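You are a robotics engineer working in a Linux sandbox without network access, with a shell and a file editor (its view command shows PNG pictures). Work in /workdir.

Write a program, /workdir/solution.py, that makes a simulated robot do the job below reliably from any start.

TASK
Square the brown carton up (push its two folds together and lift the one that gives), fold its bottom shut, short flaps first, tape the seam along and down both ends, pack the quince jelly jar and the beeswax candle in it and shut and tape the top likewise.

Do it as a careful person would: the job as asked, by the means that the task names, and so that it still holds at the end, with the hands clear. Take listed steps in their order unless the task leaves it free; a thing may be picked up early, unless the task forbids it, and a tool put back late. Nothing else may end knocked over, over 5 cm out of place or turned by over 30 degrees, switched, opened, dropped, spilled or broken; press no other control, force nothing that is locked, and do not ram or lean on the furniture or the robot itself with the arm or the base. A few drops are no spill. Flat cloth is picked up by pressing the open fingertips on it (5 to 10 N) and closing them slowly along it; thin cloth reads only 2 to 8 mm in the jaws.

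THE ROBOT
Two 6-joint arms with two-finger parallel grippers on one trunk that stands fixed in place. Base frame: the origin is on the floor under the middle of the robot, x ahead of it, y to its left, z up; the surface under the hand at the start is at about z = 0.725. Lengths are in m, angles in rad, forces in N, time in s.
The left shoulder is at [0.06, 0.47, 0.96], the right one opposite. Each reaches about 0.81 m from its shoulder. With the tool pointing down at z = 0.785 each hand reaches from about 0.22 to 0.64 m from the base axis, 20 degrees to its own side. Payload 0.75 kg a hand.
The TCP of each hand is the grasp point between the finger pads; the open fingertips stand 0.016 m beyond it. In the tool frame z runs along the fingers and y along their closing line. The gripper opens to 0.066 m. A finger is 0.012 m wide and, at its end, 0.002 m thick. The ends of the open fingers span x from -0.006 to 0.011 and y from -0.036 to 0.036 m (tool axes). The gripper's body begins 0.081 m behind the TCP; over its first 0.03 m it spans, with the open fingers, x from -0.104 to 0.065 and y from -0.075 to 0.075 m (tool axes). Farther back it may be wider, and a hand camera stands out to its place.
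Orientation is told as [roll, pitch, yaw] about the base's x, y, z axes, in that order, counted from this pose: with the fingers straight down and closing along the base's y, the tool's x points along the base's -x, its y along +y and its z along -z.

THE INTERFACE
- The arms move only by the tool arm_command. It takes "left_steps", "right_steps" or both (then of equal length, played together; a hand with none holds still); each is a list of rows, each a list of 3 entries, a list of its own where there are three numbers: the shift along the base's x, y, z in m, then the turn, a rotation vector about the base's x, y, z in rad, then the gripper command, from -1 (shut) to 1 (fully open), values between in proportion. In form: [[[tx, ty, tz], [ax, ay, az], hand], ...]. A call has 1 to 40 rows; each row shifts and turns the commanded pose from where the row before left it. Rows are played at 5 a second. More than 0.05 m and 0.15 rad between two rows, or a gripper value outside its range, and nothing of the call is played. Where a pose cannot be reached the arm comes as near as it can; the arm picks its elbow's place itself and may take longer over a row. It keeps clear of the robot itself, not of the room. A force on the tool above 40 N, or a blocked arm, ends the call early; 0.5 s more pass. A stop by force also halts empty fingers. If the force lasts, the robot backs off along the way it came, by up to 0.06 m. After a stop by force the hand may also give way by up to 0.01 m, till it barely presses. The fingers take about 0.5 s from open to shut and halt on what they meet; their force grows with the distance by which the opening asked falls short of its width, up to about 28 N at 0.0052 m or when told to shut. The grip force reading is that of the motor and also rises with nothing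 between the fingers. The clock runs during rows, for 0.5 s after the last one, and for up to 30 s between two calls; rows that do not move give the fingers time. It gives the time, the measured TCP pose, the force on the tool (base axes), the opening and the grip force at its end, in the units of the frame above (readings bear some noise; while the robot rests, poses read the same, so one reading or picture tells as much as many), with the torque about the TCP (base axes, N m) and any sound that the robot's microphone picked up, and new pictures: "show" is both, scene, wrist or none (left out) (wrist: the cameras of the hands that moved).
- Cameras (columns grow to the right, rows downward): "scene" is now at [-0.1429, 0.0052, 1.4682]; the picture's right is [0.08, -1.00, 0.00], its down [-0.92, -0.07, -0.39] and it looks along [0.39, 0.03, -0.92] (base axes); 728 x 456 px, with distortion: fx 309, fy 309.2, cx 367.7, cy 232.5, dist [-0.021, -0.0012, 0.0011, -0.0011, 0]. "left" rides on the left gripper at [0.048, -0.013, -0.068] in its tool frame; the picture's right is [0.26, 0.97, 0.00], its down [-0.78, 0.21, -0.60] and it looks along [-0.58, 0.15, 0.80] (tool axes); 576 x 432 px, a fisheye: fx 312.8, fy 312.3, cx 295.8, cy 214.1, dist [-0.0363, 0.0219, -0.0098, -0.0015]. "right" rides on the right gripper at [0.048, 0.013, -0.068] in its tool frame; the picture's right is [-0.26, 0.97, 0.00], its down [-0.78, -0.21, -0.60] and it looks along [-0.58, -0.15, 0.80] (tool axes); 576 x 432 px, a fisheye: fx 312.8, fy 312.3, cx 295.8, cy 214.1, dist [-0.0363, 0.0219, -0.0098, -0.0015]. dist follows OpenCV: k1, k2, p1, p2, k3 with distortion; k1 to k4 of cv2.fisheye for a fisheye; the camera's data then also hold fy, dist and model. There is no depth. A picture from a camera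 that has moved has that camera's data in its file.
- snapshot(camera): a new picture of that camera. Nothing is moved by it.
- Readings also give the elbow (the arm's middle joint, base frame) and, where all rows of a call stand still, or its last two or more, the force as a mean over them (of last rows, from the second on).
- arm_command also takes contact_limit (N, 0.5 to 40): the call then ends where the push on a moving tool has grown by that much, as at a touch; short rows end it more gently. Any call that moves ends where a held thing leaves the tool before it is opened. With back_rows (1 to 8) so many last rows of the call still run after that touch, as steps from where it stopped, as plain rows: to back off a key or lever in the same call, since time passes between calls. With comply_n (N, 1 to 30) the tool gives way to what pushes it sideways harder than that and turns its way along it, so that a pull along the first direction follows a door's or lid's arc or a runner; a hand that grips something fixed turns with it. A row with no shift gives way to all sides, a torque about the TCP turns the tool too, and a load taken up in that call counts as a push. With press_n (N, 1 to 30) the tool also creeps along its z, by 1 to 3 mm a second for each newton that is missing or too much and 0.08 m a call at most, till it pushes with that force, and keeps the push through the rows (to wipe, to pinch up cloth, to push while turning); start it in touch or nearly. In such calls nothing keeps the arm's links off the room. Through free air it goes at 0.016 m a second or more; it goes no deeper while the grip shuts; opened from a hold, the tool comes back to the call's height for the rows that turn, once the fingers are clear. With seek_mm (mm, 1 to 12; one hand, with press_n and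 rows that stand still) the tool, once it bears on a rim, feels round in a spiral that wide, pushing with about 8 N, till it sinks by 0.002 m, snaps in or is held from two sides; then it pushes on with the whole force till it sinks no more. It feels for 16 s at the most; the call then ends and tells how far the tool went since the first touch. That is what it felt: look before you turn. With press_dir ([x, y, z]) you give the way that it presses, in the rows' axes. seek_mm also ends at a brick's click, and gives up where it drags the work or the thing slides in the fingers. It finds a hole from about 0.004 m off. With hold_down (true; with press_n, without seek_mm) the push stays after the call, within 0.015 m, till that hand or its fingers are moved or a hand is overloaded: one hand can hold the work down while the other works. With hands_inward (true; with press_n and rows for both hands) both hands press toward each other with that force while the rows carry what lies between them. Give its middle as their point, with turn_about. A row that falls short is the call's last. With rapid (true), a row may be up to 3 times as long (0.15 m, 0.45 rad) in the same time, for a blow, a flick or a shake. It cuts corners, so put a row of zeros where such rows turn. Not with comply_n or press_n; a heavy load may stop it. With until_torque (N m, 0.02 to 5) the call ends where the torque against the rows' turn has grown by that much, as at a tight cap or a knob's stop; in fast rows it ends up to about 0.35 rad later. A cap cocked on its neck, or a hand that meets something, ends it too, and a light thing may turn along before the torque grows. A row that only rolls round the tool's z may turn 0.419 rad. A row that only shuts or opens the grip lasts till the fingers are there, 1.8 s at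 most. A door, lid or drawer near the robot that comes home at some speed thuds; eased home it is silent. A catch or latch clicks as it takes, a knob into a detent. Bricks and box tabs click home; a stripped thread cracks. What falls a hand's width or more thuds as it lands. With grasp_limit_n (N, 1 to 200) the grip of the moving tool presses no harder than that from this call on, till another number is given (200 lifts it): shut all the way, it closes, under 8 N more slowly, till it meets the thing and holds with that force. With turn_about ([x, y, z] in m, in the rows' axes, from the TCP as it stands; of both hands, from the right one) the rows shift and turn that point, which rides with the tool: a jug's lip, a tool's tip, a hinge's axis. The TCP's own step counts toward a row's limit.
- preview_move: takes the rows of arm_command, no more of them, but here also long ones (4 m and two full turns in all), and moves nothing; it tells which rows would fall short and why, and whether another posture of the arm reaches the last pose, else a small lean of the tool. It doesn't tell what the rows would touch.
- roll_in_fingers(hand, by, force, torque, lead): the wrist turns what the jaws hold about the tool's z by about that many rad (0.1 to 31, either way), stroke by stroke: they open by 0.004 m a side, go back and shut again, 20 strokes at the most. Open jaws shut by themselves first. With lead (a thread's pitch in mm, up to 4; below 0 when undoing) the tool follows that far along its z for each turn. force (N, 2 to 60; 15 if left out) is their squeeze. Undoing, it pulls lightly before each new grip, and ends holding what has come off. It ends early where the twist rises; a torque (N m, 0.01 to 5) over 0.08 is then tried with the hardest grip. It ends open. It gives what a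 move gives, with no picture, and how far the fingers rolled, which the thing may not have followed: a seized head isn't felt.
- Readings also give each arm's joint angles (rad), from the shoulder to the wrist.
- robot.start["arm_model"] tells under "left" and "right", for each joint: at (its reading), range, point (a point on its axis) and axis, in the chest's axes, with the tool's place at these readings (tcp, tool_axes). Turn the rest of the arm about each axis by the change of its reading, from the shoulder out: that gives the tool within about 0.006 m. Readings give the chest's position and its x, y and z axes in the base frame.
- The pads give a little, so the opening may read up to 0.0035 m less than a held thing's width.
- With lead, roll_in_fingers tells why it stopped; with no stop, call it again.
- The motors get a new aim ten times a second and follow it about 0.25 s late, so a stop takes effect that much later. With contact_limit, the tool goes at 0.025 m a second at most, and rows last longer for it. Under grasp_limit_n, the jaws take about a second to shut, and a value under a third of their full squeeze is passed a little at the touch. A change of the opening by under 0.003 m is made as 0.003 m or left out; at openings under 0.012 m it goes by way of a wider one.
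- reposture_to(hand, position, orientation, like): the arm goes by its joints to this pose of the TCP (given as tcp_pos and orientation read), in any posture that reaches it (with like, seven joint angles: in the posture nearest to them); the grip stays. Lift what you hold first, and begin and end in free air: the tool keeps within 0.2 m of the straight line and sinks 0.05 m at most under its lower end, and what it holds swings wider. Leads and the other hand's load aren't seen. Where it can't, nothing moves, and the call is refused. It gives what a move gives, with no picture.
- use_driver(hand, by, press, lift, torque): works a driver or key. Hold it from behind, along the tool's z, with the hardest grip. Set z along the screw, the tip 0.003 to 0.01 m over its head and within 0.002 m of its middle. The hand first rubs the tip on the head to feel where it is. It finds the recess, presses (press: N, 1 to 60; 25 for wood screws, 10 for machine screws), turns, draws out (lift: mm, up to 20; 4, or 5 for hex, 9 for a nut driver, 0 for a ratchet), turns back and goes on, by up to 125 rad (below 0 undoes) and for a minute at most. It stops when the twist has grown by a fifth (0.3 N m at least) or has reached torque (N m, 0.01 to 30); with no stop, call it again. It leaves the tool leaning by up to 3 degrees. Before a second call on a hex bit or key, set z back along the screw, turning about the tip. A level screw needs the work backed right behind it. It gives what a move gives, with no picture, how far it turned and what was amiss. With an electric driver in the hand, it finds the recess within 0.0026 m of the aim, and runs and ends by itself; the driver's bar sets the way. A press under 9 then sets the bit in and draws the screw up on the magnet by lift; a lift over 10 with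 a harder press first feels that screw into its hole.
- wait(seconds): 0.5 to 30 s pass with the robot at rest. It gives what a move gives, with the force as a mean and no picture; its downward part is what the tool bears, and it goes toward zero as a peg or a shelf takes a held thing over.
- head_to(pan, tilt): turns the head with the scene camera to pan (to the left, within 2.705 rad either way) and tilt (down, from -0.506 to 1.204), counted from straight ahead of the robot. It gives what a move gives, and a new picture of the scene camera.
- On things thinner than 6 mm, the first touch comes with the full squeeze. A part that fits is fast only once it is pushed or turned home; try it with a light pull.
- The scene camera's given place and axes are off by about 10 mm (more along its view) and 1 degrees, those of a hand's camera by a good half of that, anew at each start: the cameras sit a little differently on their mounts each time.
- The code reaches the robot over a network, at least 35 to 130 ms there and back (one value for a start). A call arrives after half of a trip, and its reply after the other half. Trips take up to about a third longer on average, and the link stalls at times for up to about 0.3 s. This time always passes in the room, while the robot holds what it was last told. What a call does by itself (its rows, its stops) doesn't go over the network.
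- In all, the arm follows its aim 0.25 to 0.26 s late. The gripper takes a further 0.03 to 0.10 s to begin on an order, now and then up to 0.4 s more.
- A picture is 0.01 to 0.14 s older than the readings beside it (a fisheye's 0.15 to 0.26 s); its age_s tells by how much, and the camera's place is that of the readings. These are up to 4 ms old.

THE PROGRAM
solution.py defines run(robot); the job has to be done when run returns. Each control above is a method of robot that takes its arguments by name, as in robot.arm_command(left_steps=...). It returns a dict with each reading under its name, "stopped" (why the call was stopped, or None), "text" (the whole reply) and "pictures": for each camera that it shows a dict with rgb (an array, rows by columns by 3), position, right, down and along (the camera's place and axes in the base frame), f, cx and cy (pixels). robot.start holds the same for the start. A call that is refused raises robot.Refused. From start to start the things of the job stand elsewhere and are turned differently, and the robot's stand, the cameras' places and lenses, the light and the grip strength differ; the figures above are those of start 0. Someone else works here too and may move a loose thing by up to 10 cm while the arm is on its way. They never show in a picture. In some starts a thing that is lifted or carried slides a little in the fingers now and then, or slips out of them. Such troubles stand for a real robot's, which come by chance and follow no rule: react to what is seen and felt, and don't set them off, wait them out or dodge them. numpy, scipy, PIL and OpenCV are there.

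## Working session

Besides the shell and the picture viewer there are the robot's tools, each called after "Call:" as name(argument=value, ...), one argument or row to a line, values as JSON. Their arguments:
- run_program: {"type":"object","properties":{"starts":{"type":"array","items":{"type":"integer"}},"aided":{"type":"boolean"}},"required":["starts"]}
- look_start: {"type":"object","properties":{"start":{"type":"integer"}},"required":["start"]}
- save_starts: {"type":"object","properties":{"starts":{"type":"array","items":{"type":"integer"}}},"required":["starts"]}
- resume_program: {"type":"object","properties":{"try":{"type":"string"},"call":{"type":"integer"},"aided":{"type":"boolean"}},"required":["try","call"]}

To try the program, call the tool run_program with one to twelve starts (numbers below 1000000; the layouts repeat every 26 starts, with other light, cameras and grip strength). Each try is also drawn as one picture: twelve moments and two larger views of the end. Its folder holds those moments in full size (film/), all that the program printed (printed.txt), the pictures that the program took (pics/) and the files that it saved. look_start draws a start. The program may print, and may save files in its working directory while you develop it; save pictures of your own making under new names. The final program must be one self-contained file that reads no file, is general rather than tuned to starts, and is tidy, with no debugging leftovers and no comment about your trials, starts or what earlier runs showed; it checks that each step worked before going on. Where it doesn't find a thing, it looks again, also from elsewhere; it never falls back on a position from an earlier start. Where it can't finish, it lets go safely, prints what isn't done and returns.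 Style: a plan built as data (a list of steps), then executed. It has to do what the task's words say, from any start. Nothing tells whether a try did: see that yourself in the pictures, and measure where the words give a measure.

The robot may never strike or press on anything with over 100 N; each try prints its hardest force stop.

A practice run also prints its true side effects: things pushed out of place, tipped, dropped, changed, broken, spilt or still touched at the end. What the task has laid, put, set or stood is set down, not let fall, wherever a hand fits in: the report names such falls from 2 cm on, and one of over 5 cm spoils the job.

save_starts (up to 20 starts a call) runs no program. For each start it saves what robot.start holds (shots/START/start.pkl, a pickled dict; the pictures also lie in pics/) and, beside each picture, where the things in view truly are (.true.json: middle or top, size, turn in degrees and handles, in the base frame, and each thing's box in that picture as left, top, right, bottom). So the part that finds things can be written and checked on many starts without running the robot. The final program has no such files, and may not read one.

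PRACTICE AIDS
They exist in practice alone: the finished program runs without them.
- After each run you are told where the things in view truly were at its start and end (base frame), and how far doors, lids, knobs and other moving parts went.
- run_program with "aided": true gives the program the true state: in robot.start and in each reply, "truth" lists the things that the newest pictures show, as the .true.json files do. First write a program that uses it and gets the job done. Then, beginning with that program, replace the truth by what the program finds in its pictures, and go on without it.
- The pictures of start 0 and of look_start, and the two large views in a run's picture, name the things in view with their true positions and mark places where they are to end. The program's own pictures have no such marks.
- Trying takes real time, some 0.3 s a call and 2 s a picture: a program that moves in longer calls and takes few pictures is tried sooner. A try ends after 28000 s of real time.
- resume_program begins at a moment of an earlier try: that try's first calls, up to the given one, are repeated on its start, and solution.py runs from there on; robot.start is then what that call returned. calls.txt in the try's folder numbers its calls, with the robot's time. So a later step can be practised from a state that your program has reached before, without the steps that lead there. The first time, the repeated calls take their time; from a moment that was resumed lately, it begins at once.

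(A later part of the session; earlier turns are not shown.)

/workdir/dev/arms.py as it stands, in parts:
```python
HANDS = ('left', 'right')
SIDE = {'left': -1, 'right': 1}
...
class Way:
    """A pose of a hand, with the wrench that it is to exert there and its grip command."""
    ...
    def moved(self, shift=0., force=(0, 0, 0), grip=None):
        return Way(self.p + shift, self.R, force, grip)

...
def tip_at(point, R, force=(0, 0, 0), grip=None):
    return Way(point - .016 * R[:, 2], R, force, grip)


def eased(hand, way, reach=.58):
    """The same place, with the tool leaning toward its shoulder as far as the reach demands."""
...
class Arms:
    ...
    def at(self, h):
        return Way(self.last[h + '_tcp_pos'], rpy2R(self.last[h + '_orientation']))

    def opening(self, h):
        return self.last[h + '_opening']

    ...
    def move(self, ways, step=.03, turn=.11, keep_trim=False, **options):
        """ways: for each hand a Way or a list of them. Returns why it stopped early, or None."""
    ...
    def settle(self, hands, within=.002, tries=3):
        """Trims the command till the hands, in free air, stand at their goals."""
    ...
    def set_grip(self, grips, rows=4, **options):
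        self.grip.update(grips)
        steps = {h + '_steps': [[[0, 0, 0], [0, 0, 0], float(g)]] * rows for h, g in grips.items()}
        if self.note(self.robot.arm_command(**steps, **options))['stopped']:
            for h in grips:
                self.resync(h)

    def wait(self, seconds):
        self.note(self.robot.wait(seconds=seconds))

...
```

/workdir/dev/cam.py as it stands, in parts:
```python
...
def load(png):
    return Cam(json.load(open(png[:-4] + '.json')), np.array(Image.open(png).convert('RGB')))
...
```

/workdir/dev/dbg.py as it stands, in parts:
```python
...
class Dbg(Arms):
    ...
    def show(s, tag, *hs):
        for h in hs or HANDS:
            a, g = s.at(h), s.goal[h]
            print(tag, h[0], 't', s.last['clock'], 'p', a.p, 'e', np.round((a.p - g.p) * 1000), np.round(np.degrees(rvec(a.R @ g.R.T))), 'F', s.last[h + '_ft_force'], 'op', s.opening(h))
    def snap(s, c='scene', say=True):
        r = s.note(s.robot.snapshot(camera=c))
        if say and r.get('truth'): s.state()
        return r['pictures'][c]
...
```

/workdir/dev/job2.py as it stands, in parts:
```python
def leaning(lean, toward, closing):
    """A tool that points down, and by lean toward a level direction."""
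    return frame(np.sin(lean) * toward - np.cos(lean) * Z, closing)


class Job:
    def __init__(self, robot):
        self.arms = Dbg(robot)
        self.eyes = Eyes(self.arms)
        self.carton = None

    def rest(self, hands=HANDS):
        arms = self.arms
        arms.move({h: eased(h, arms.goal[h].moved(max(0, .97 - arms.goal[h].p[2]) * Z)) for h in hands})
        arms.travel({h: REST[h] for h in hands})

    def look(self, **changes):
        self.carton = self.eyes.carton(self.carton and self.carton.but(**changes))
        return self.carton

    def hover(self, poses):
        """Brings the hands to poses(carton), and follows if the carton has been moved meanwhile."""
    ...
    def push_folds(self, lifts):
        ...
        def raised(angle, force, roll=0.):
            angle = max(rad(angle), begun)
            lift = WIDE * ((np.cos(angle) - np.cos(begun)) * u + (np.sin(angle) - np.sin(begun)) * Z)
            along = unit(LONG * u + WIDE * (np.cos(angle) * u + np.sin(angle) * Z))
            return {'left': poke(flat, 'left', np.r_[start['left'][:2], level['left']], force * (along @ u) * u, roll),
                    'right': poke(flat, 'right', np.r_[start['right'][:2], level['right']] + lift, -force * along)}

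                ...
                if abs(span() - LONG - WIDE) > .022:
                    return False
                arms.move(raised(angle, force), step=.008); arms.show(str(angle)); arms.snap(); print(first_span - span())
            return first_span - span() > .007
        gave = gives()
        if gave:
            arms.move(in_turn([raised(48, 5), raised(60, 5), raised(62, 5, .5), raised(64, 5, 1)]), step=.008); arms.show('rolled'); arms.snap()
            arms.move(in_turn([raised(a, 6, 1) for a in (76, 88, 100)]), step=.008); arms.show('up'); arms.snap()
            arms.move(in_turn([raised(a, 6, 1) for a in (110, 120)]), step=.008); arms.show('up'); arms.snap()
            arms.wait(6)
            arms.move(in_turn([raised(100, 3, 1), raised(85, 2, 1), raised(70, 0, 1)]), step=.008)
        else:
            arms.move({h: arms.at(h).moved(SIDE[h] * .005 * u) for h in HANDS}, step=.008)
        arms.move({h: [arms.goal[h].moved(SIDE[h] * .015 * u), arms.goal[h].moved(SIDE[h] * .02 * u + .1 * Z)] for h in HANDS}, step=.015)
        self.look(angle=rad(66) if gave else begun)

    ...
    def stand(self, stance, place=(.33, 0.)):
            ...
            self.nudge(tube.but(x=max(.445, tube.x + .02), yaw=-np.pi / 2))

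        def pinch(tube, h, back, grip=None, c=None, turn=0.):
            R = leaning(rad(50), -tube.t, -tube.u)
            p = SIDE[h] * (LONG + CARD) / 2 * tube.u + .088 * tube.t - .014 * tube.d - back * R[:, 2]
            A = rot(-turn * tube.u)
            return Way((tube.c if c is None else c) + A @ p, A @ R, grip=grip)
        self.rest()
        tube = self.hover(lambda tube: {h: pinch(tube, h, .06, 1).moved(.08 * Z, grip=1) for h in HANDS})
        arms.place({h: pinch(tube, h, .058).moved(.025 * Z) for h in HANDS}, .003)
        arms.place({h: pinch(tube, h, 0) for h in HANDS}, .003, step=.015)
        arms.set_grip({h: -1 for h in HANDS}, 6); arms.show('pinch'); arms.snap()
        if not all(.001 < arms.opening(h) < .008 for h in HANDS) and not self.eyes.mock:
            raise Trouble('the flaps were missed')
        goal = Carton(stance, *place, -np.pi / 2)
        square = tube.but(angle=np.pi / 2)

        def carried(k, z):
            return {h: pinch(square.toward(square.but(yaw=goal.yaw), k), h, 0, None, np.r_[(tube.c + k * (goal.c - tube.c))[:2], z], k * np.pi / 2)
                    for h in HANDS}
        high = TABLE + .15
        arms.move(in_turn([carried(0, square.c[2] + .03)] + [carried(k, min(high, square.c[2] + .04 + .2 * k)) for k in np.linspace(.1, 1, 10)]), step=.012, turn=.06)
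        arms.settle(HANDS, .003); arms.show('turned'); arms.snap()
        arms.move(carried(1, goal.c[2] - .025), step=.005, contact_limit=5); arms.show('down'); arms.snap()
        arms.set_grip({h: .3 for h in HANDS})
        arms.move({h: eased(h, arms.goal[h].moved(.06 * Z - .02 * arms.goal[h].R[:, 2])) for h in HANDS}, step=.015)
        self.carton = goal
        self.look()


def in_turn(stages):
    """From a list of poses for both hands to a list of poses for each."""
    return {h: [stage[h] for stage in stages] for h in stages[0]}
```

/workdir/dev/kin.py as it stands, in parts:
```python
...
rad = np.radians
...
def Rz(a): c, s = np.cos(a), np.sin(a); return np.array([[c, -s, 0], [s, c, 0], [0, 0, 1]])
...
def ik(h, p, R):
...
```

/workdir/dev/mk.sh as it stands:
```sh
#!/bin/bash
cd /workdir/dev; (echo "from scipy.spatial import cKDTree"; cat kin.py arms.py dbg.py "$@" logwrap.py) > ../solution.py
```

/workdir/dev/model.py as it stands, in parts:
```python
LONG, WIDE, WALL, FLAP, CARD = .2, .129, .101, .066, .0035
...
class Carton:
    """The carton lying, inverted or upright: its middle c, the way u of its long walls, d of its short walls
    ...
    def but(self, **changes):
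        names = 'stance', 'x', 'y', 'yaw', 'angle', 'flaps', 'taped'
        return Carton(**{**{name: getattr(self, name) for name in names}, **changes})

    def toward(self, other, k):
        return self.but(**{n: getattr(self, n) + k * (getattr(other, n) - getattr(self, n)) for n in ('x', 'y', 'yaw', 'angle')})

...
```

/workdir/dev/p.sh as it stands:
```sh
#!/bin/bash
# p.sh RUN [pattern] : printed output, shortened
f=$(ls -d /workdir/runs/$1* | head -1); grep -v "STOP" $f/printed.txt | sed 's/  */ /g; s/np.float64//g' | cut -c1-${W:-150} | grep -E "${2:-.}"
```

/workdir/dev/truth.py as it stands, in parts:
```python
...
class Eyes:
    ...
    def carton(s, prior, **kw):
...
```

View /workdir/v/a.png

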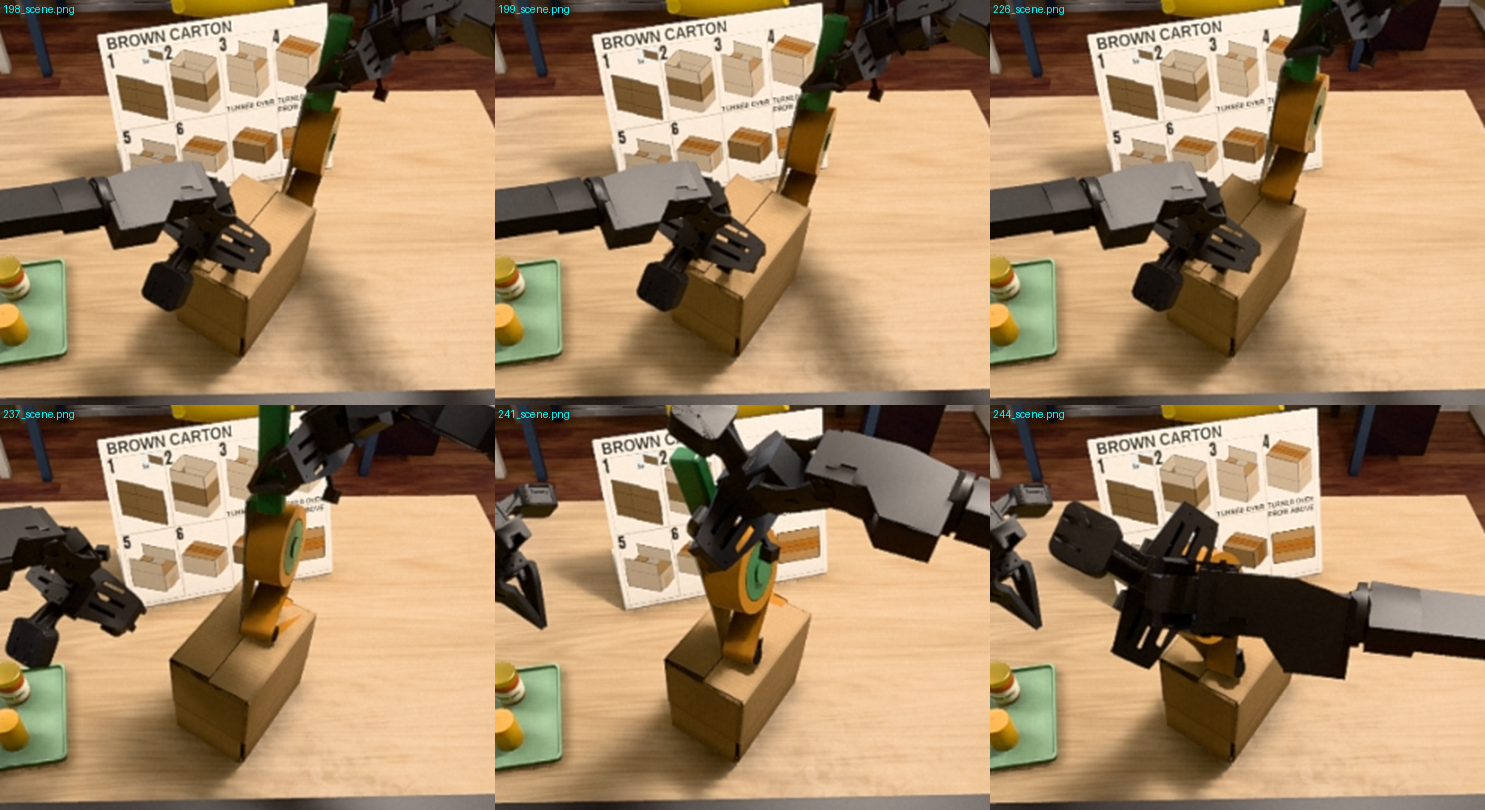

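View /workdir/v/b.png

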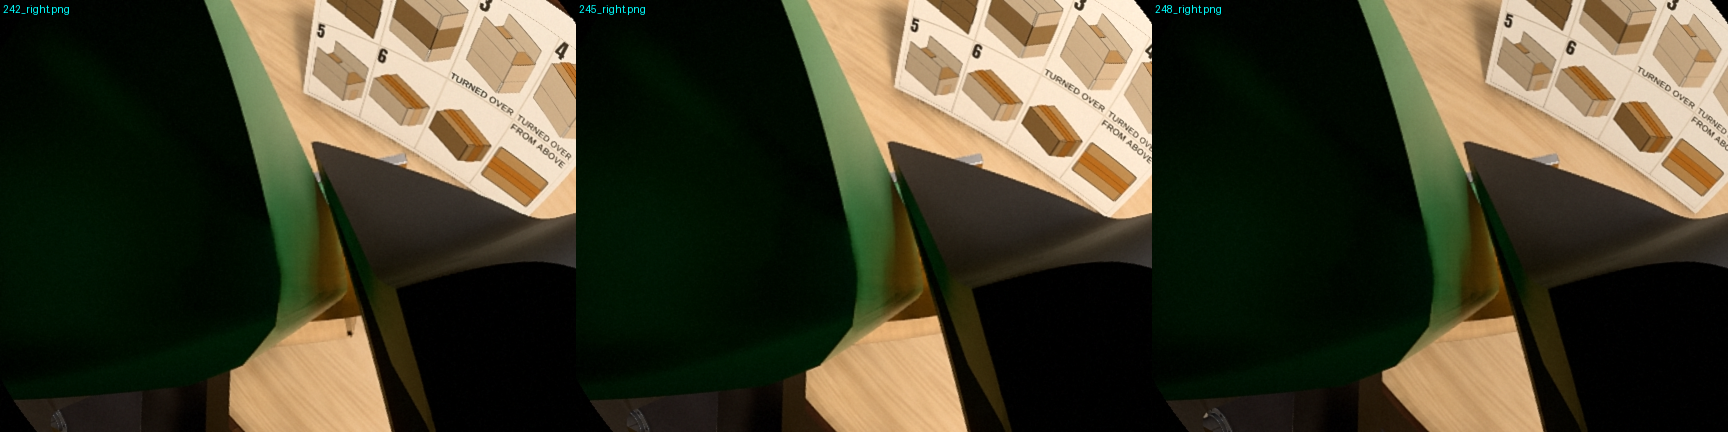

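```bash
cd /workdir/dev; ls -d ../runs/05* ../runs/06*; cat e37.py e41.py e43.py e44.py; ls -l --time-style=full-iso ../runs/061_start0/ | head; ls -l --time-style=full-iso ../solution.py
```

```text
../runs/050_start1
../runs/051_start1
../runs/052_start1
../runs/053_start1
../runs/054_start1
../runs/055_start1
../runs/056_start0
../runs/057_start1
../runs/058_start1
../runs/059_start0
../runs/060_start0
../runs/061_start0
def run(robot):
    b = Dbg(robot); b.gun = 0
    inhand(b, psi=rad(37))
    m, ex, ey = stand(b); s = -ex; print(m, s); side = np.cross(s, Z)
    b.world(box=(m - .085 * Z, np.column_stack([ex, ey, Z]), np.array([.1035, .068, .085])))
    w = gway(b, m - .02 * s + .02 * Z, s, 0, 3 * s - 8 * Z); b.goal['right'] = w; b.row('right', w)
    b.order['left'] = b.at('left').moved(-.045 * Z + [-.003, .006, 0])
    a = b.at('left'); b.goal['left'] = a.moved(force=-20 * Z)
    b.move({'left': [a.moved(), a.moved(.02 * Z)]}, step=.006); b.snap()
    b.move({'left': a.moved(.05 * Z + .06 * s + .14 * side)}); b.snap()
    R = pick_roll('left', m - .05 * s + .04 * side, -side * np.sin(rad(45)) - Z * np.cos(rad(45)), side)
    push = lambda z, F=0, o=0: eased('left', tip_at(m - .05 * s + (.035 + o) * side + z * Z, R, -F * Z, -1))
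    b.travel({'left': Way([.34, .2, 1.0], R, grip=-1)})
    tape_leg(b, m, s, [(.03, .02, 10, 3, -8), (.07, .02, 25, 3, -8)], .004, tag='top')
    b.move({'left': push(.05, 0, .05)}); b.move({'left': [push(.015), push(.004), push(0, 14)]}, step=.006); b.show('held', 'left')
    tape_leg(b, m, s, [(.085, .02, 35, 3, -7), (.098, .016, 45, 2, -5)], .004, tag='corner')
    tape_leg(b, m, s, [(.105, .005, 50, -2, -3), (.105, -.01, 52, -3, -2)], .004, tag='round')
    tape_leg(b, m, s, [(.105, -.03, 52, -3, -2)], .004, tag='down')
    tape_leg(b, m, s, [(.105, -.06, 52, -3, -2)], .004, tag='down')
    for lam in (40, 30, 20, 10):
        tape_leg(b, m, s, [(.105 + max(0, 38 - lam) * .0004, -.06, lam, -3, -2)], .004, tag='cut')
def run(robot):
    b = Dbg(robot); b.gun = 0
    m, ex, ey = stand(b); s = -ex; side = np.cross(s, Z)
    a = b.at('left')
    b.move({'left': [a.moved(), a.moved(.03 * Z)]}, step=.006)
    b.move({'left': a.moved(.05 * Z + .06 * s + .16 * side)}); b.snap()
    for k, x in enumerate(np.linspace(-.07, .08, 11)):
        if MODE == 'force': tape_leg(b, m, s, [(x, .016, 0, 1, -8 + k*.8)], .004, tag=str(8 - k*.8), lat=-.016)
        if MODE == 'lat': tape_leg(b, m, s, [(x, .016, 0, 1, -12)], .004, tag=str(k), lat=-.008 - .003 * k)
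        if MODE == 'lam': tape_leg(b, m, s, [(x, .016, 6 * k, 1, -12)], .004, tag=str(k), lat=-.016)
    tape_leg(b, m, s, [(.085, .03, 10, 0, 0), (.11, .03, 55, 0, 0), (.15, 0, 55, 0, 0)], .008, tag='off', scene=True); b.state()
def run(robot):
    b = Dbg(robot); b.gun = 1
    b.note(robot.head_to(pan=-.5, tilt=.95)); b.state()
    g = b.T['green tape gun']; A = Rz(rad(g['yaw'])); o = np.array(g['handles'][0]) + A @ [.234, -.034, 0]; print(g)
    for cp, tg in (([-.08, .02, .19], [-.08, .02, 0]), ([-.02, 0.01, .13], [-.02, 0.01, 0]), ([-.06, -.13, .1], [-.06, 0, 0]), ([-.1, .17, .12], [-.05, 0, 0]), ([-.17, .02, .19], [-.17, .02, 0])):
        try: look(b, 'right', o + A @ cp, o + A @ tg); b.show('look', 'right')
        except Exception as e: print('no', cp, e)
def run(robot):
    b = Dbg(robot); b.gun = 0
    m, ex, ey = stand(b); s = -ex; side = np.cross(s, Z); P = Pass(b, m, s)
    P.leg('near', [(-.14, -.035, -10)], fix='all')
    for F in (3, 5, 6, 7, 8): P.leg('F%d' % F, [(-.1155, -.035, -10, F, 0)], fix='lat')
    P.leg('back', [(-.14, -.035, -10)]); P.leg('low', [(-.14, -.075, -10)])
    P.leg('touch', [(-.1155, -.075, -10, 7, 0)], fix='lat')
    for z in np.arange(-.065, .0, .01): P.leg('up', [(-.1155, z, -10, 7, 1)], .003)
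    P.leg('back', [(-.14, -.005, -10)])
    P.leg('away', [(-.15, .0, -10, 0, 0, .08)], .01)
    b.note(robot.head_to(pan=0, tilt=.95))
total 2416
-rw-r--r-- 1 agent agent    1543 1970-01-01 00:00:00.000000000 +0000 calls.txt
drwxr-xr-x 2 agent agent    4096 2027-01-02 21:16:03.265743735 +0000 film
-rw-r--r-- 1 agent agent 1757966 1970-01-01 00:00:00.000000000 +0000 film.png
-rw-r--r-- 1 agent agent  397388 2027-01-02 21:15:55.757743418 +0000 log.pkl
drwxr-xr-x 2 agent agent    4096 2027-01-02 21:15:55.738156462 +0000 pics
-rw-r--r-- 1 agent agent    5295 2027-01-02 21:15:55.753743418 +0000 printed.txt
-rw-r--r-- 1 agent agent   30464 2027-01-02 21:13:22.338869543 +0000 solution.py
-rw-r--r-- 1 agent agent  254210 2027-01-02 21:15:55.761743419 +0000 states.pkl
-rw-r--r-- 1 agent agent 30464 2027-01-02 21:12:52.565214217 +0000 ../solution.py
```

```bash
cd /workdir/dev; grep -l "holdboth\|foldlong" e*.py; cat e33.py e35.py e36.py e39.py e42.py; W=140 ./p.sh 049 | head -5; ls -d ../runs/04*
```

```text
e29.py
e32.py
e33.py
e34.py
def run(robot):
    b = Dbg(robot)
    m, ex, ey = stand(b); print(m, ex)
    b.world(box=(m - .085 * Z, np.column_stack([ex, ey, Z]), np.array([.1035, .068, .085])))
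    foldlong(b, m, -ey)
    m, ex, ey = stand(b); s = -ex; print(m, s)
    b.move({h: Way([.32, -SIDE[h] * .2 - .03, 1.03], b.goal[h].R) for h in HANDS})
    b.travel({'right': Way([.3, -.33, 1.0], R0, grip=.6)})
    b.travel({'left': holdway(m, s, .07, .09, grip=.3)})
    b.place({'left': holdway(m, s, .07, .055)}, .003)
    b.move({'left': [holdway(m, s, .07, .04, 4), holdway(m, s, .07, .03, 12)]}, step=.006); b.show('hold', 'left'); b.snap()
    b.move({'left': [holdway(m, s, .07, .02, 14, grip=0), holdway(m, s, .07, .01, 16, grip=-.2), holdway(m, s, .07, .0, 16, grip=-.3)]}, step=.006); b.show('hold', 'left'); b.snap()
    for z in (-.008, -.016, -.024):
        b.move({'left': holdway(m, s, .07, z, 16)}, step=.006); b.show('hold', 'left'); b.snap()
    getgun(b, 34); b.snap()
    if not b.last.get('mock'): return
    b.move({'right': gway(b, m - .15 * s + .02 * Z + .1 * np.cross(Z, s), s, -10)}, step=.02)
    b.place({'right': gway(b, m - .14 * s - .05 * Z, s, -10)}, step=.015)
    tape_leg(b, m, s, [(-.11, .01, -5, 3, -3), (-.1, .014, 0, 1, -6), (-.07, .014, 0, 0, -8)], .004, tag='top')
def run(robot):
    b = Dbg(robot); b.gun = 0
    inhand(b, psi=rad(37))
    m, ex, ey = stand(b); s = -ex; print(m, s)
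    b.world(box=(m - .085 * Z, np.column_stack([ex, ey, Z]), np.array([.1035, .068, .085])))
    b.move({'right': gway(b, m - .15 * s + .0 * Z + .1 * np.cross(Z, s), s, -10)}, step=.02)
    b.place({'right': gway(b, m - .14 * s - .05 * Z, s, -10)}, step=.015); inhand(b, psi=rad(37))
    tape_leg(b, m, s, [(-.13, -.06, -10, 0, 0)], tag='near')
    tape_leg(b, m, s, [(-.114, -.06, -10, 0, 0), (-.114, -.06, -10, 4, 0)], .004, tag='touch')
    tape_leg(b, m, s, [(-.114, -.03, -10, 4, 0)], .004, tag='up')
    tape_leg(b, m, s, [(-.114, 0, -10, 4, 0)], .004, tag='edge')
    tape_leg(b, m, s, [(-.11, .01, -5, 3, -3), (-.1, .014, 0, 1, -6), (-.07, .014, 0, 0, -8)], .004, tag='top')
def run(robot):
    b = Dbg(robot); b.gun = 0
    inhand(b, psi=rad(37))
    m, ex, ey = stand(b); s = -ex; print(m, s)
    b.order['right'] = b.at('right').moved(-.004 * Z + .025 * s)
    b.order['right'] = pickle.loads(ORDER)
    b.order['right'] = Way(*b.order['right'])
    tape_leg(b, m, s, [(-.118, -.005, 0, 4, 0)], .004, tag='back')
    tape_leg(b, m, s, [(-.118, .02, 0, 4, 0)], .004, tag='up')
    tape_leg(b, m, s, [(-.11, .03, 0, 3, 0)], .004, tag='up')
    tape_leg(b, m, s, [(-.09, .025, 0, 3, -3)], .004, tag='over')
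    tape_leg(b, m, s, [(-.08, .02, 0, 3, -8)], .004, tag='top')
    tape_leg(b, m, s, [(-.05, .02, 0, 3, -8)], .004, tag='top')
    tape_leg(b, m, s, [(-.02, .02, 0, 3, -8)], .004, tag='top')
def run(robot):
    b = Dbg(robot); b.gun = 0
    m, ex, ey = stand(b); s = -ex; print(m, s); side = np.cross(s, Z)
    tape_leg(b, m, s, [(.112, .012, 48, 2, -4)], .004, tag='corner')
    tape_leg(b, m, s, [(.122, .002, 50, 1, -4)], .004, tag='corner')
    tape_leg(b, m, s, [(.126, -.012, 50, 0, -3)], .004, tag='round')
    tape_leg(b, m, s, [(.124, -.015, 50, -3, -2)], .004, tag='in')
    tape_leg(b, m, s, [(.124, -.035, 50, -3, -2)], .004, tag='down')
    tape_leg(b, m, s, [(.124, -.06, 50, -3, -2)], .004, tag='down')
    for lam in (42, 36, 30, 24, 18):
        tape_leg(b, m, s, [(.124 + max(0, 38 - lam) * .0005, -.06, lam, -3, -2)], .004, tag='cut')
    tape_leg(b, m, s, [(.16, -.06, 25, 0, 0)], .004, tag='away')
    tape_leg(b, m, s, [(.18, -.0, 25, 0, 0)], .01, tag='away')
def run(robot):
    b = Dbg(robot); b.gun = 0
    m, ex, ey = stand(b); s = -ex; print(m, s); side = np.cross(s, Z)
    b.world(box=(m - .085 * Z, np.column_stack([ex, ey, Z]), np.array([.1035, .068, .085])))
    a = b.at('left'); b.goal['left'] = a.moved(force=-23 * Z); b.row('left', b.goal['left'])
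    getgun(b, 36, -.198); P = Pass(b, m, s)
    b.move({'right': P.way(-.15, 0, -10, lat=.1)}, step=.02)
    b.place({'right': P.way(-.145, -.05, -10)}, step=.015); inhand(b)
    P.leg('near', [(-.14, -.06, -10)], fix='all', scene=True)
    P.leg('touch', [(-.1155, -.06, -10), (-.1155, -.06, -10, 5, 0)], fix='lat', scene=True)
    for z in (-.045, -.03, -.015, 0): P.leg('up', [(-.1155, z, -10, 5, 1)], .003)
    P.leg('edge', [(-.113, .009, -10, 3, 0), (-.105, .013, -5, 1.5, -3), (-.095, .013, 0, 1, -9)], .003, fix='lat', scene=True)
    P.leg('top', [(-.03, .013, 0, 1, -10)], fix='lat', scene=True)
    b.move({'left': [a.moved(), a.moved(.02 * Z)]}, step=.006)
    b.move({'left': a.moved(.05 * Z + .06 * s + .14 * side)}); b.snap()
    R = pick_roll('left', m - .05 * s + .04 * side, -side * np.sin(rad(45)) - Z * np.cos(rad(45)), side)
    push = lambda z, F=0, o=0: eased('left', tip_at(m - .04 * s + (.04 + o) * side + z * Z, R, -F * Z, -1))
    b.travel({'left': Way([.34, .2, 1.0], R, grip=-1)})
    P.leg('top', [(.03, .013, 15, 1, -9)], fix='lat')
    P.leg('top', [(.075, .013, 35, 1, -8)], fix='all', scene=True)
    b.move({'left': push(.05, 0, .05)}); b.move({'left': [push(.015), push(.004), push(0, 16)]}, step=.006); b.show('held', 'left')
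    P.leg('corner', [(.1, .013, 50, 1, -6)], .003, fix='lat')
    P.leg('corner', [(.112, .009, 55, 1, -4), (.118, -.002, 55, 0, -2), (.118, -.008, 55, -1, -2)], .003, fix='lat', scene=True)
    P.leg('in', [(.1155, -.01, 55, -5, -2)], .003)
    for z in (-.025, -.04, -.055, -.065): P.leg('down', [(.1155, z, 55, -5, -2)], .003, fix='lat')
    for lam in (46, 38, 30):
        P.leg('cut', [(.1155 + max(0, 38 - lam) * .0005, -.065, lam, -3, -1)])
    P.leg('away', [(.16, -.06, 30)], .006); P.leg('away', [(.18, .02, 25)], .01)
    b.move({'right': [P.way(.15, .03, 10, lat=.12), gway(b, np.array([.4, -.35, .85]), -X, 0)]}, step=.02)
    b.move({'left': [b.goal['left'].moved(), eased('left', b.goal['left'].moved(.07 * Z + .05 * side))]})
    b.travel({'left': Way([.36, .2, 1.05], R0)}); b.snap()
 TRUE wall 89 b[107 108 92 92] t[-0 ? 2 -0] ton [0.367, -0.118, 0.841] y-32.0 t90
[ 0.403 -0.062 0.892] [-0.849 0.529 -0. ]
 TRUE wall 89 b[106 104 91 91] t[-0 ? 1 0] ton [0.406, -0.063, 0.865] y-30.0 t73
../runs/040_start1
../runs/041_start1
../runs/042_start1
../runs/043_start1
../runs/044_start1
../runs/045_start1
../runs/046_start1
../runs/047_start1
../runs/048_start1
../runs/049_start1
```

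```bash
cd /workdir/dev; python3 - <<'E'
import re
s=open('job2.py').read()
# debug statements onto lines of their own
out=[]
for l in s.split('\n'):
    m=re.search(r"; (arms\.show|arms\.snap|print)\(",l)
    ind=re.match(' *',l).group()
    if m: out+= [l[:m.start()], ind+l[m.start()+2:]+'  #D']
    elif l.strip().startswith('print('): out.append(l+'  #D')
    else: out.append(l)
s='\n'.join(out)
s=s.replace("for a in (110, 120)]","for a in (108, 115)]").replace("raised(a, 6, 1) for a in (108","raised(a, 5, 1) for a in (108")
s=s.replace(".088 * tube.t - .014 * tube.d",".097 * tube.t - .014 * tube.d").replace("pinch(tube, h, .058).moved(.025 * Z)","pinch(tube, h, .046).moved(.032 * Z)").replace("pinch(tube, h, .06, 1).moved(.08 * Z, grip=1)","pinch(tube, h, .05, 1).moved(.09 * Z, grip=1)")
s=s.replace("step=.005, contact_limit=5)","step=.005, contact_limit=7)")
a=s.index("\n\ndef in_turn"); tail=s[a:]; s=s[:a]
s=s.replace("class Job:", tail.strip()+'''


def rolled(hand, point, R):
    """Of the two rolls of a tool, the one that keeps its wrist from the limits."""
    def strain(R):
        way = eased(hand, tip_at(point, R))
        return abs(ik(hand, way.p, way.R)[0][5] - .5)
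    return min((R, R @ Rz(np.pi)), key=strain)


class Job:''')
open('job2.py','w').write(s)
E
cat > job3.py <<'E'

    def fold_short(self):
        """Creases the two short flaps against their walls and, holding them so, turns the carton for taping."""
        arms = self.arms

        def arc(box, h, angle, force=0., radius=.045):
            out, angle = SIDE[h] * box.u, rad(angle)
            R = rolled(h, box.top + LONG / 2 * out + .04 * Z, leaning(rad(8), -out, box.u))
            inward = -np.cos(angle) * out - np.sin(angle) * Z
            on_flap = box.top - .004 * Z + (LONG / 2 - radius * np.sin(angle)) * out + radius * np.cos(angle) * Z
            return tip_at(on_flap - .004 * inward - .012 * R[:, 0] + .034 * np.sign(R[:, 1] @ out) * R[:, 1], R, force * inward, 1)
        box = self.hover(lambda box: {h: arc(box, h, -20, radius=.1) for h in HANDS})
        arms.place({h: arc(box, h, -25) for h in HANDS}, .003)
        arms.move({h: [arc(box, h, a, 4 * (a > 0)) for a in np.linspace(-10, 125, 10)] + [arc(box, h, 125)] for h in HANDS}, step=.008)
        arms.show('in'); arms.snap()  #D
        for grip in (0, -.5, -1):
            arms.set_grip({h: grip for h in HANDS}, 5, grasp_limit_n=15)
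        arms.show('creased'); arms.snap()  #D
        place, held = box.but(angle=np.pi / 2, **TAPING), {h: arms.at(h) for h in HANDS}
        if not all(.003 < arms.opening(h) < .02 for h in HANDS) and not self.eyes.mock:
            place = box
        arms.move(in_turn([carried(held, box, box.toward(place, k), .01) for k in np.linspace(0, 1, 7)] + [carried(held, box, place, -.002)]), step=.012, turn=.06)
        arms.show('carried'); arms.snap()  #D
        arms.set_grip({h: .4 for h in HANDS}, 3, grasp_limit_n=200)
        arms.move({h: [arms.goal[h].moved(.02 * Z, grip=.7), eased(h, arms.goal[h].moved(.11 * Z))] for h in HANDS}, step=.015)
        self.carton = place.but(flaps=rad([100, 100, 0, 0]))
        self.rest()
        self.look()

    def fold_long(self):
        """Creases one long flap after the other, the second hand backing the carton."""
        arms = self.arms

        def arc(box, h, angle, force=0., radius=.05, push=0.):
            out, angle = -SIDE[h] * box.d, rad(angle)
            R = rolled(h, box.top + WIDE / 2 * out + .04 * Z, leaning(rad(44), -out, box.d))
            inward = -np.cos(angle) * out - np.sin(angle) * Z
            on_flap = box.top + (WIDE / 2 - radius * np.sin(angle)) * out + radius * np.cos(angle) * Z
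            return eased(h, tip_at(on_flap - .004 * inward, R, force * inward - push * out, -1))
        box = self.hover(lambda box: {h: arc(box, h, -25, radius=.1) for h in HANDS})
        sweep = ((0, 1), (10, 7), (20, 7), (35, 7), (50, 7), (70, 7), (90, 7))
        beside = arc(box, 'left', 0, radius=.015).moved(.018 * box.d)
        arms.place({'right': arc(box, 'right', -20), 'left': beside}, .003)
        arms.move(in_turn([{'right': arc(box, 'right', a, f), 'left': arc(box, 'left', 0, f * np.cos(rad(a)), .015)} for a, f in sweep]), step=.006)
        arms.show('one'); arms.snap()  #D
        arms.move({'right': [arc(box, 'right', 90, 13)] * 2, 'left': [beside, arc(box, 'left', -20)]}, step=.01)
        arms.settle(['left'], .003)
        arms.move(in_turn([{'left': arc(box, 'left', a, f), 'right': arc(box, 'right', 90, 13, push=.6 * f * np.cos(rad(a)))}
                           for a, f in sweep + ((90, 12),)]), step=.006)
        arms.show('two'); arms.snap()  #D
        arms.wait(3)
        arms.move({h: [arc(box, h, 90, 5), arc(box, h, 50), eased(h, arc(box, h, 40).moved(.05 * Z - SIDE[h] * .05 * box.d))] for h in HANDS}, step=.015)
        self.rest()
        self.look(flaps=rad([100, 100, 55, 55]))

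    def hold_shut(self):
        """The left hand presses both long flaps down, astride the seam near its end."""
        arms = self.arms

        def astride(box, z, force=0., grip=1):
            return {'left': tip_at(box.top - .06 * box.u + z * Z, leaning(rad(25), box.u, -box.d), -force * Z, grip)}
        box = self.hover(lambda box: astride(box, .1))
        arms.place(astride(box, .05))
        arms.move(in_turn([astride(box, *stage) for stage in ((.024, 0, 1), (.022, 8, .9), (.016, 15, .7), (.008, 18, .5), (0, 18, .4), (-.006, 18, .1))]), step=.006)
        arms.show('hold', 'left')  #D
        self.look(flaps=rad([100, 100, 90, 90]))
E
cat >> job1.py <<'E'


TAPING = dict(x=.41, y=-.05, yaw=rad(-33))


def carried(held, carton, place, lift):
    """The poses of hands that hold the standing carton, once it is at another place."""
    A = Rz(place.yaw - carton.yaw)
    return {h: Way(place.c + A @ (way.p - carton.c) + lift * Z, A @ way.R) for h, way in held.items()}
E
cat > r1.py <<'E'
def run(robot):
    j = Job(robot); j.carton = Carton('inverted', .33, 0, -np.pi / 2); j.eyes.began = 1; j.look()
    j.fold_short(); j.fold_long(); j.hold_shut()
E
tail -3 ../runs/061_start0/calls.txt; python3 res.py ../runs/061_start0 74; ./mk.sh ord.py model.py truth.py job1.py job2.py job3.py r1.py; python3 mock.py ../runs/061_start0 -1 2>&1 | grep "##\|!!!\|Err\|Trou\|line"
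```

```text
72 112.1 s arm_command
73 122.7 s wait
74 122.7 s snapshot
122.7 122.7
```

Call:
resume_program(
  try="061_start0",
  call=74,
  aided=true,
)

```text
start 0: the program ran to its end; ended at 197 s after 41 calls; force stops 0; side effects: gift carton back bottom is still touched; gift carton front bottom is still touched; picture: runs/062_start0/film.png
truly, at the start (base frame, m): brown carton middle [0.354, 0.005, 0.727], turned -75.0 degrees; quince jelly jar middle [0.427, 0.326, 0.763], turned -84.0 degrees; brown carton inside top [0.311, -0.007, 0.793], turned -75.0 degrees; beeswax candle middle [0.337, 0.317, 0.76], turned 6.0 degrees; brown carton left bottom flap middle [0.268, 0.018, 0.733], turned to 0.0 degrees (shut 90.0, open 0.0); brown carton front bottom flap middle [0.273, -0.017, 0.727], turned to 0.0 degrees (shut 90.0, open 0.0); brown carton left wall middle [0.345, 0.039, 0.733], turned to 2.0 degrees (shut 90.0, open 0.0); brown carton back bottom flap middle [0.306, -0.142, 0.735], turned to 0.0 degrees (shut 90.0, open 0.0); brown carton left top flap middle [0.423, 0.059, 0.733], turned to 0.0 degrees (shut 90.0, open 0.0); brown carton back wall middle [0.387, -0.121, 0.735], turned to 178.0 degrees (shut 90.0, open 0.0); brown carton front top flap middle [0.435, 0.026, 0.727], turned to 0.0 degrees (shut 90.0, open 0.0); gift tray middle [0.382, 0.321, 0.732], turned -84.0 degrees; brown carton back top flap middle [0.468, -0.1, 0.735], turned to 0.0 degrees (shut 90.0, open 0.0); green tape gun middle [0.383, -0.346, 0.754], turned 7.0 degrees
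truly, at the end (base frame, m): brown carton middle [0.364, -0.099, 0.841], turned -36.0 degrees; quince jelly jar middle [0.427, 0.326, 0.763], turned -84.0 degrees; beeswax candle middle [0.337, 0.317, 0.76], turned 6.0 degrees; brown carton left bottom flap middle [0.349, -0.007, 0.878], turned to 108.1 degrees (shut 90.0, open 0.0); brown carton front bottom flap middle [0.384, -0.073, 0.891], turned to 91.0 degrees (shut 90.0, open 0.0); brown carton left wall middle [0.324, 0.013, 0.841], turned to 87.0 degrees (shut 90.0, open 0.0); brown carton back bottom flap middle [0.429, -0.022, 0.893], turned to 89.0 degrees (shut 90.0, open 0.0); brown carton back wall middle [0.448, 0.004, 0.841], turned to 93.0 degrees (shut 90.0, open 0.0); brown carton right bottom flap middle [0.463, -0.087, 0.881], turned to 103.2 degrees (shut 90.0, open 0.0); brown carton left top flap middle [0.324, 0.013, 0.761], turned to -0.0 degrees (shut 90.0, open 0.0); brown carton front top flap middle [0.366, -0.097, 0.758], turned to 5.2 degrees (shut 90.0, open 0.0); brown carton back top flap middle [0.449, 0.006, 0.758], turned to -2.6 degrees (shut 90.0, open 0.0); brown carton right wall middle [0.488, -0.108, 0.841], turned to 87.0 degrees (shut 90.0, open 0.0); brown carton right top flap middle [0.488, -0.108, 0.761], turned to 0.0 degrees (shut 90.0, open 0.0); green tape gun middle [0.383, -0.346, 0.754], turned 7.0 degrees; gift tray middle [0.382, 0.321, 0.732], turned -84.0 degrees
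truly, parts that move: brown carton left bottom flap turns from 90 (shut) to 0 (open) degrees: 0 at the start, 0 to 172 on the way, 108.1 at the end; brown carton front bottom flap turns from 90 (shut) to 0 (open) degrees: 0 at the start, 0 to 91 on the way, 91 at the end; brown carton left wall turns from 90 (shut) to 0 (open) degrees: 2 at the start, 2 to 135 on the way, 87 at the end; brown carton back bottom flap turns from 90 (shut) to 0 (open) degrees: 0 at the start, 0 to 90.8 on the way, 89 at the end; brown carton left top flap turns from 90 (shut) to 0 (open) degrees: 0 at the start, 0 to 0 on the way, -0 at the end; brown carton back wall turns from 90 (shut) to 0 (open) degrees: 178 at the start, 45 to 178 on the way, 93 at the end; brown carton front top flap turns from 90 (shut) to 0 (open) degrees: 0 at the start, -2.5 to 5.2 on the way, 5.2 at the end; brown carton back top flap turns from 90 (shut) to 0 (open) degrees: 0 at the start, -2.6 to 9.3 on the way, -2.6 at the end
 0.841] y-90.0 t90
   carton inverted [0.331 0.001 0.841] yaw -90.0 angle 88.9 [ 1. -1.  1.  0.]
in l t 132.2 p [0.343 0.102 0.873] e [-0.  4. -4.] [1. 0. 1.] F [-1.2, 1.4, 3.3] op 0.0659
in r t 132.2 p [ 0.345 -0.099  0.871] e [ 1. -3. -6.] [-0.  0.  0.] F [1.8, 1.3, 3.0] op 0.0659
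   TRUE wall 89 b[132 131 1 1] t[0 ? 2 1] ton [0.266, 0.006, 0.841] y-90.0 t90
   STOP stopped in row 2 (right hand): the held thing left the tool; the commanded pose is now the measured one
creased l t 138.7 p [0.343 0.102 0.872] e [ 3.  4. -0.] [0. 0. 0.] F [-0.4, 2.1, -0.4] op 0.007
creased r t 138.7 p [ 0.346 -0.101  0.87 ] e [ 4. -5. -1.] [-0.  0. -0.] F [-0.6, -2.7, 0.1] op 0.0074
   TRUE wall 89 b[172 ? 1 1] t[0 ? 1 0] ton [0.267, 0.005, 0.842] y-90.0 t90
carried l t 143.4 p [0.332 0.016 0.871] e [0. 1. 2.] [ 1. -1.  0.] F [-1.0, 1.3, 8.8] op 0.0074
carried r t 143.4 p [ 0.506 -0.094  0.87 ] e [ 3. -0.  3.] [1. 1. 0.] F [2.7, 1.2, 0.4] op 0.0074
   TRUE wall 89 b[172 172 1 1] t[0 0 2 -0] ton [0.376, -0.101, 0.841] y-33.0 t90
   TRUE wall 88 b[103 103 1 1] t[? 0 1 ?] ton [0.374, -0.101, 0.841] y-34.0 t90
   carton inverted [ 0.412 -0.047  0.841] yaw -34.0 angle 88.5 [103. 103.   1.   0.]
   TRUE wall 88 b[103 103 1 1] t[0 0 1 -0] ton [0.374, -0.101, 0.841] y-34.0 t90
   carton inverted [ 0.412 -0.047  0.841] yaw -34.0 angle 88.5 [103. 103.   1.   0.]
one l t 163.9 p [0.464 0.023 0.915] e [ 7.  5. -3.] [0. 1. 1.] F [-0.3, 3.5, -1.1] op 0.0
one r t 163.9 p [ 0.394 -0.07   0.904] e [-3. -3. -3.] [-1.  0. -1.] F [-4.0, -5.6, 9.2] op 0.0
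   TRUE wall 87 b[103 103 91 2] t[0 ? -1 8] ton [0.372, -0.093, 0.841] y-37.0 t90
two l t 171.8 p [ 0.442 -0.013  0.911] e [16. 13.  3.] [-1.  1.  2.] F [-3.2, 9.5, 18.5] op 0.0
two r t 171.8 p [ 0.396 -0.069  0.904] e [-2. -1. -4.] [-0.  0. -0.] F [-4.4, -6.1, 15.7] op 0.0
   TRUE wall 87 b[103 ? 91 91] t[0 ? -2 9] ton [0.373, -0.091, 0.841] y-37.0 t90
   TRUE wall 88 b[103 103 53 52] t[? ? 2 ?] ton [0.367, -0.097, 0.841] y-36.0 t90
   carton inverted [ 0.409 -0.045  0.841] yaw -36.4 angle 87.5 [103. 103.  53.  52.]
   TRUE wall 88 b[103 103 53 52] t[0 ? 2 1] ton [0.367, -0.097, 0.841] y-36.0 t90
   carton inverted [ 0.409 -0.045  0.841] yaw -36.4 angle 87.5 [103. 103.  53.  52.]
hold l t 196.9 p [ 0.349 -0.008  0.911] e [-5. -3. 10.] [ 0.  0. -0.] F [-5.1, 3.5, 31.3] op 0.037
   TRUE wall 87 b[108 103 91 89] t[0 ? 5 -2] ton [0.364, -0.099, 0.841] y-36.0 t90
   carton inverted [ 0.406 -0.047  0.841] yaw -36.1 angle 87.0 [108. 103.  91.  89.]
```

```bash
cd /workdir; dev/p.sh 062; tail -2 runs/062*/calls.txt
```

```text
 TRUE wall 89 b[1 -1 1 1] t[0 ? ? ?] ton [0.265, 0.002, 0.841] y-90.0 t90
 carton inverted [0.331 0.001 0.841] yaw -90.0 angle 88.9 [ 1. -1. 1. 0.]
 TRUE wall 89 b[1 -1 1 1] t[0 ? 1 0] ton [0.265, 0.002, 0.841] y-90.0 t90
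 carton inverted [0.331 0.001 0.841] yaw -90.0 angle 88.9 [ 1. -1. 1. 0.]
in l t 132.2 p [0.343 0.102 0.873] e [-0. 4. -4.] [1. 0. 1.] F [-1.2, 1.4, 3.3] op 0.0659
in r t 132.2 p [ 0.345 -0.099 0.871] e [ 1. -3. -6.] [-0. 0. 0.] F [1.8, 1.3, 3.0] op 0.0659
 TRUE wall 89 b[132 131 1 1] t[0 ? 2 1] ton [0.266, 0.006, 0.841] y-90.0 t90
creased l t 138.7 p [0.343 0.102 0.872] e [ 3. 4. -0.] [0. 0. 0.] F [-0.4, 2.1, -0.4] op 0.007
creased r t 138.7 p [ 0.346 -0.101 0.87 ] e [ 4. -5. -1.] [-0. 0. -0.] F [-0.6, -2.7, 0.1] op 0.0074
 TRUE wall 89 b[172 ? 1 1] t[0 ? 1 0] ton [0.267, 0.005, 0.842] y-90.0 t90
carried l t 143.4 p [0.332 0.016 0.871] e [0. 1. 2.] [ 1. -1. 0.] F [-1.0, 1.3, 8.8] op 0.0074
carried r t 143.4 p [ 0.506 -0.094 0.87 ] e [ 3. -0. 3.] [1. 1. 0.] F [2.7, 1.2, 0.4] op 0.0074
 TRUE wall 89 b[172 172 1 1] t[0 0 2 -0] ton [0.376, -0.101, 0.841] y-33.0 t90
 TRUE wall 88 b[103 103 1 1] t[? 0 1 ?] ton [0.374, -0.101, 0.841] y-34.0 t90
 carton inverted [ 0.412 -0.047 0.841] yaw -34.0 angle 88.5 [103. 103. 1. 0.]
 TRUE wall 88 b[103 103 1 1] t[0 0 1 -0] ton [0.374, -0.101, 0.841] y-34.0 t90
 carton inverted [ 0.412 -0.047 0.841] yaw -34.0 angle 88.5 [103. 103. 1. 0.]
one l t 163.9 p [0.464 0.023 0.915] e [ 7. 5. -3.] [0. 1. 1.] F [-0.3, 3.5, -1.1] op 0.0
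one r t 163.9 p [ 0.394 -0.07 0.904] e [-3. -3. -3.] [-1. 0. -1.] F [-4.0, -5.6, 9.2] op 0.0
 TRUE wall 87 b[103 103 91 2] t[0 ? -1 8] ton [0.372, -0.093, 0.841] y-37.0 t90
two l t 171.8 p [ 0.442 -0.013 0.911] e [16. 13. 3.] [-1. 1. 2.] F [-3.2, 9.5, 18.5] op 0.0
two r t 171.8 p [ 0.396 -0.069 0.904] e [-2. -1. -4.] [-0. 0. -0.] F [-4.4, -6.1, 15.7] op 0.0
 TRUE wall 87 b[103 ? 91 91] t[0 ? -2 9] ton [0.373, -0.091, 0.841] y-37.0 t90
 TRUE wall 88 b[103 103 53 52] t[? ? 2 ?] ton [0.367, -0.097, 0.841] y-36.0 t90
 carton inverted [ 0.409 -0.045 0.841] yaw -36.4 angle 87.5 [103. 103. 53. 52.]
 TRUE wall 88 b[103 103 53 52] t[0 ? 2 1] ton [0.367, -0.097, 0.841] y-36.0 t90
 carton inverted [ 0.409 -0.045 0.841] yaw -36.4 angle 87.5 [103. 103. 53. 52.]
hold l t 196.9 p [ 0.349 -0.008 0.911] e [-5. -3. 10.] [ 0. 0. -0.] F [-5.1, 3.5, 31.3] op 0.037
 TRUE wall 87 b[108 103 91 89] t[0 ? 5 -2] ton [0.364, -0.099, 0.841] y-36.0 t90
 carton inverted [ 0.406 -0.047 0.841] yaw -36.1 angle 87.0 [108. 103. 91. 89.]
114 196.9 s arm_command
115 197.0 s snapshot
```

```bash
cd /workdir/dev; python3 rips.py 2>&1 | tail -3; cat rips.py; python3 - <<'E'
import pickle
log=pickle.load(open('/workdir/runs/058_start1/log.pkl','rb'))
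for i,(n,kw,r) in enumerate(log):
    if r.get('heard'): print(i,n,r['heard'])
for n,kw,r in log:
    for t in r.get('truth') or []:
        if 'gun' in t['name']: g=t
print(g)
E
```

```text
import pickle, sys, os
for run in sys.argv[1:]:
    if not os.path.exists(run + '/log.pkl'): continue
    log = pickle.load(open(run + '/log.pkl', 'rb')); t0 = 0
    for i, (n, kw, r) in enumerate(log):
        hd = [l for l in r.get('text', '').split('\n') if 'heard' in l]
        if hd: print(run[-10:], i, len(kw.get('right_steps', [])), r.get('clock'), r.get('right_ft_force'), r.get('right_ft_torque'), hd)
10 arm_command rip
14 arm_command rip
20 arm_command rip
25 arm_command rip
40 arm_command snap
{'name': 'green tape gun', 'centre': [0.253, 0.104, 1.021], 'size': [0.307, 0.125, 0.058], 'yaw': -57.0, 'tilt': 74, 'foot_top_z': [0.871, 1.172], 'handles': [[0.203, 0.17, 1.068]]}
```

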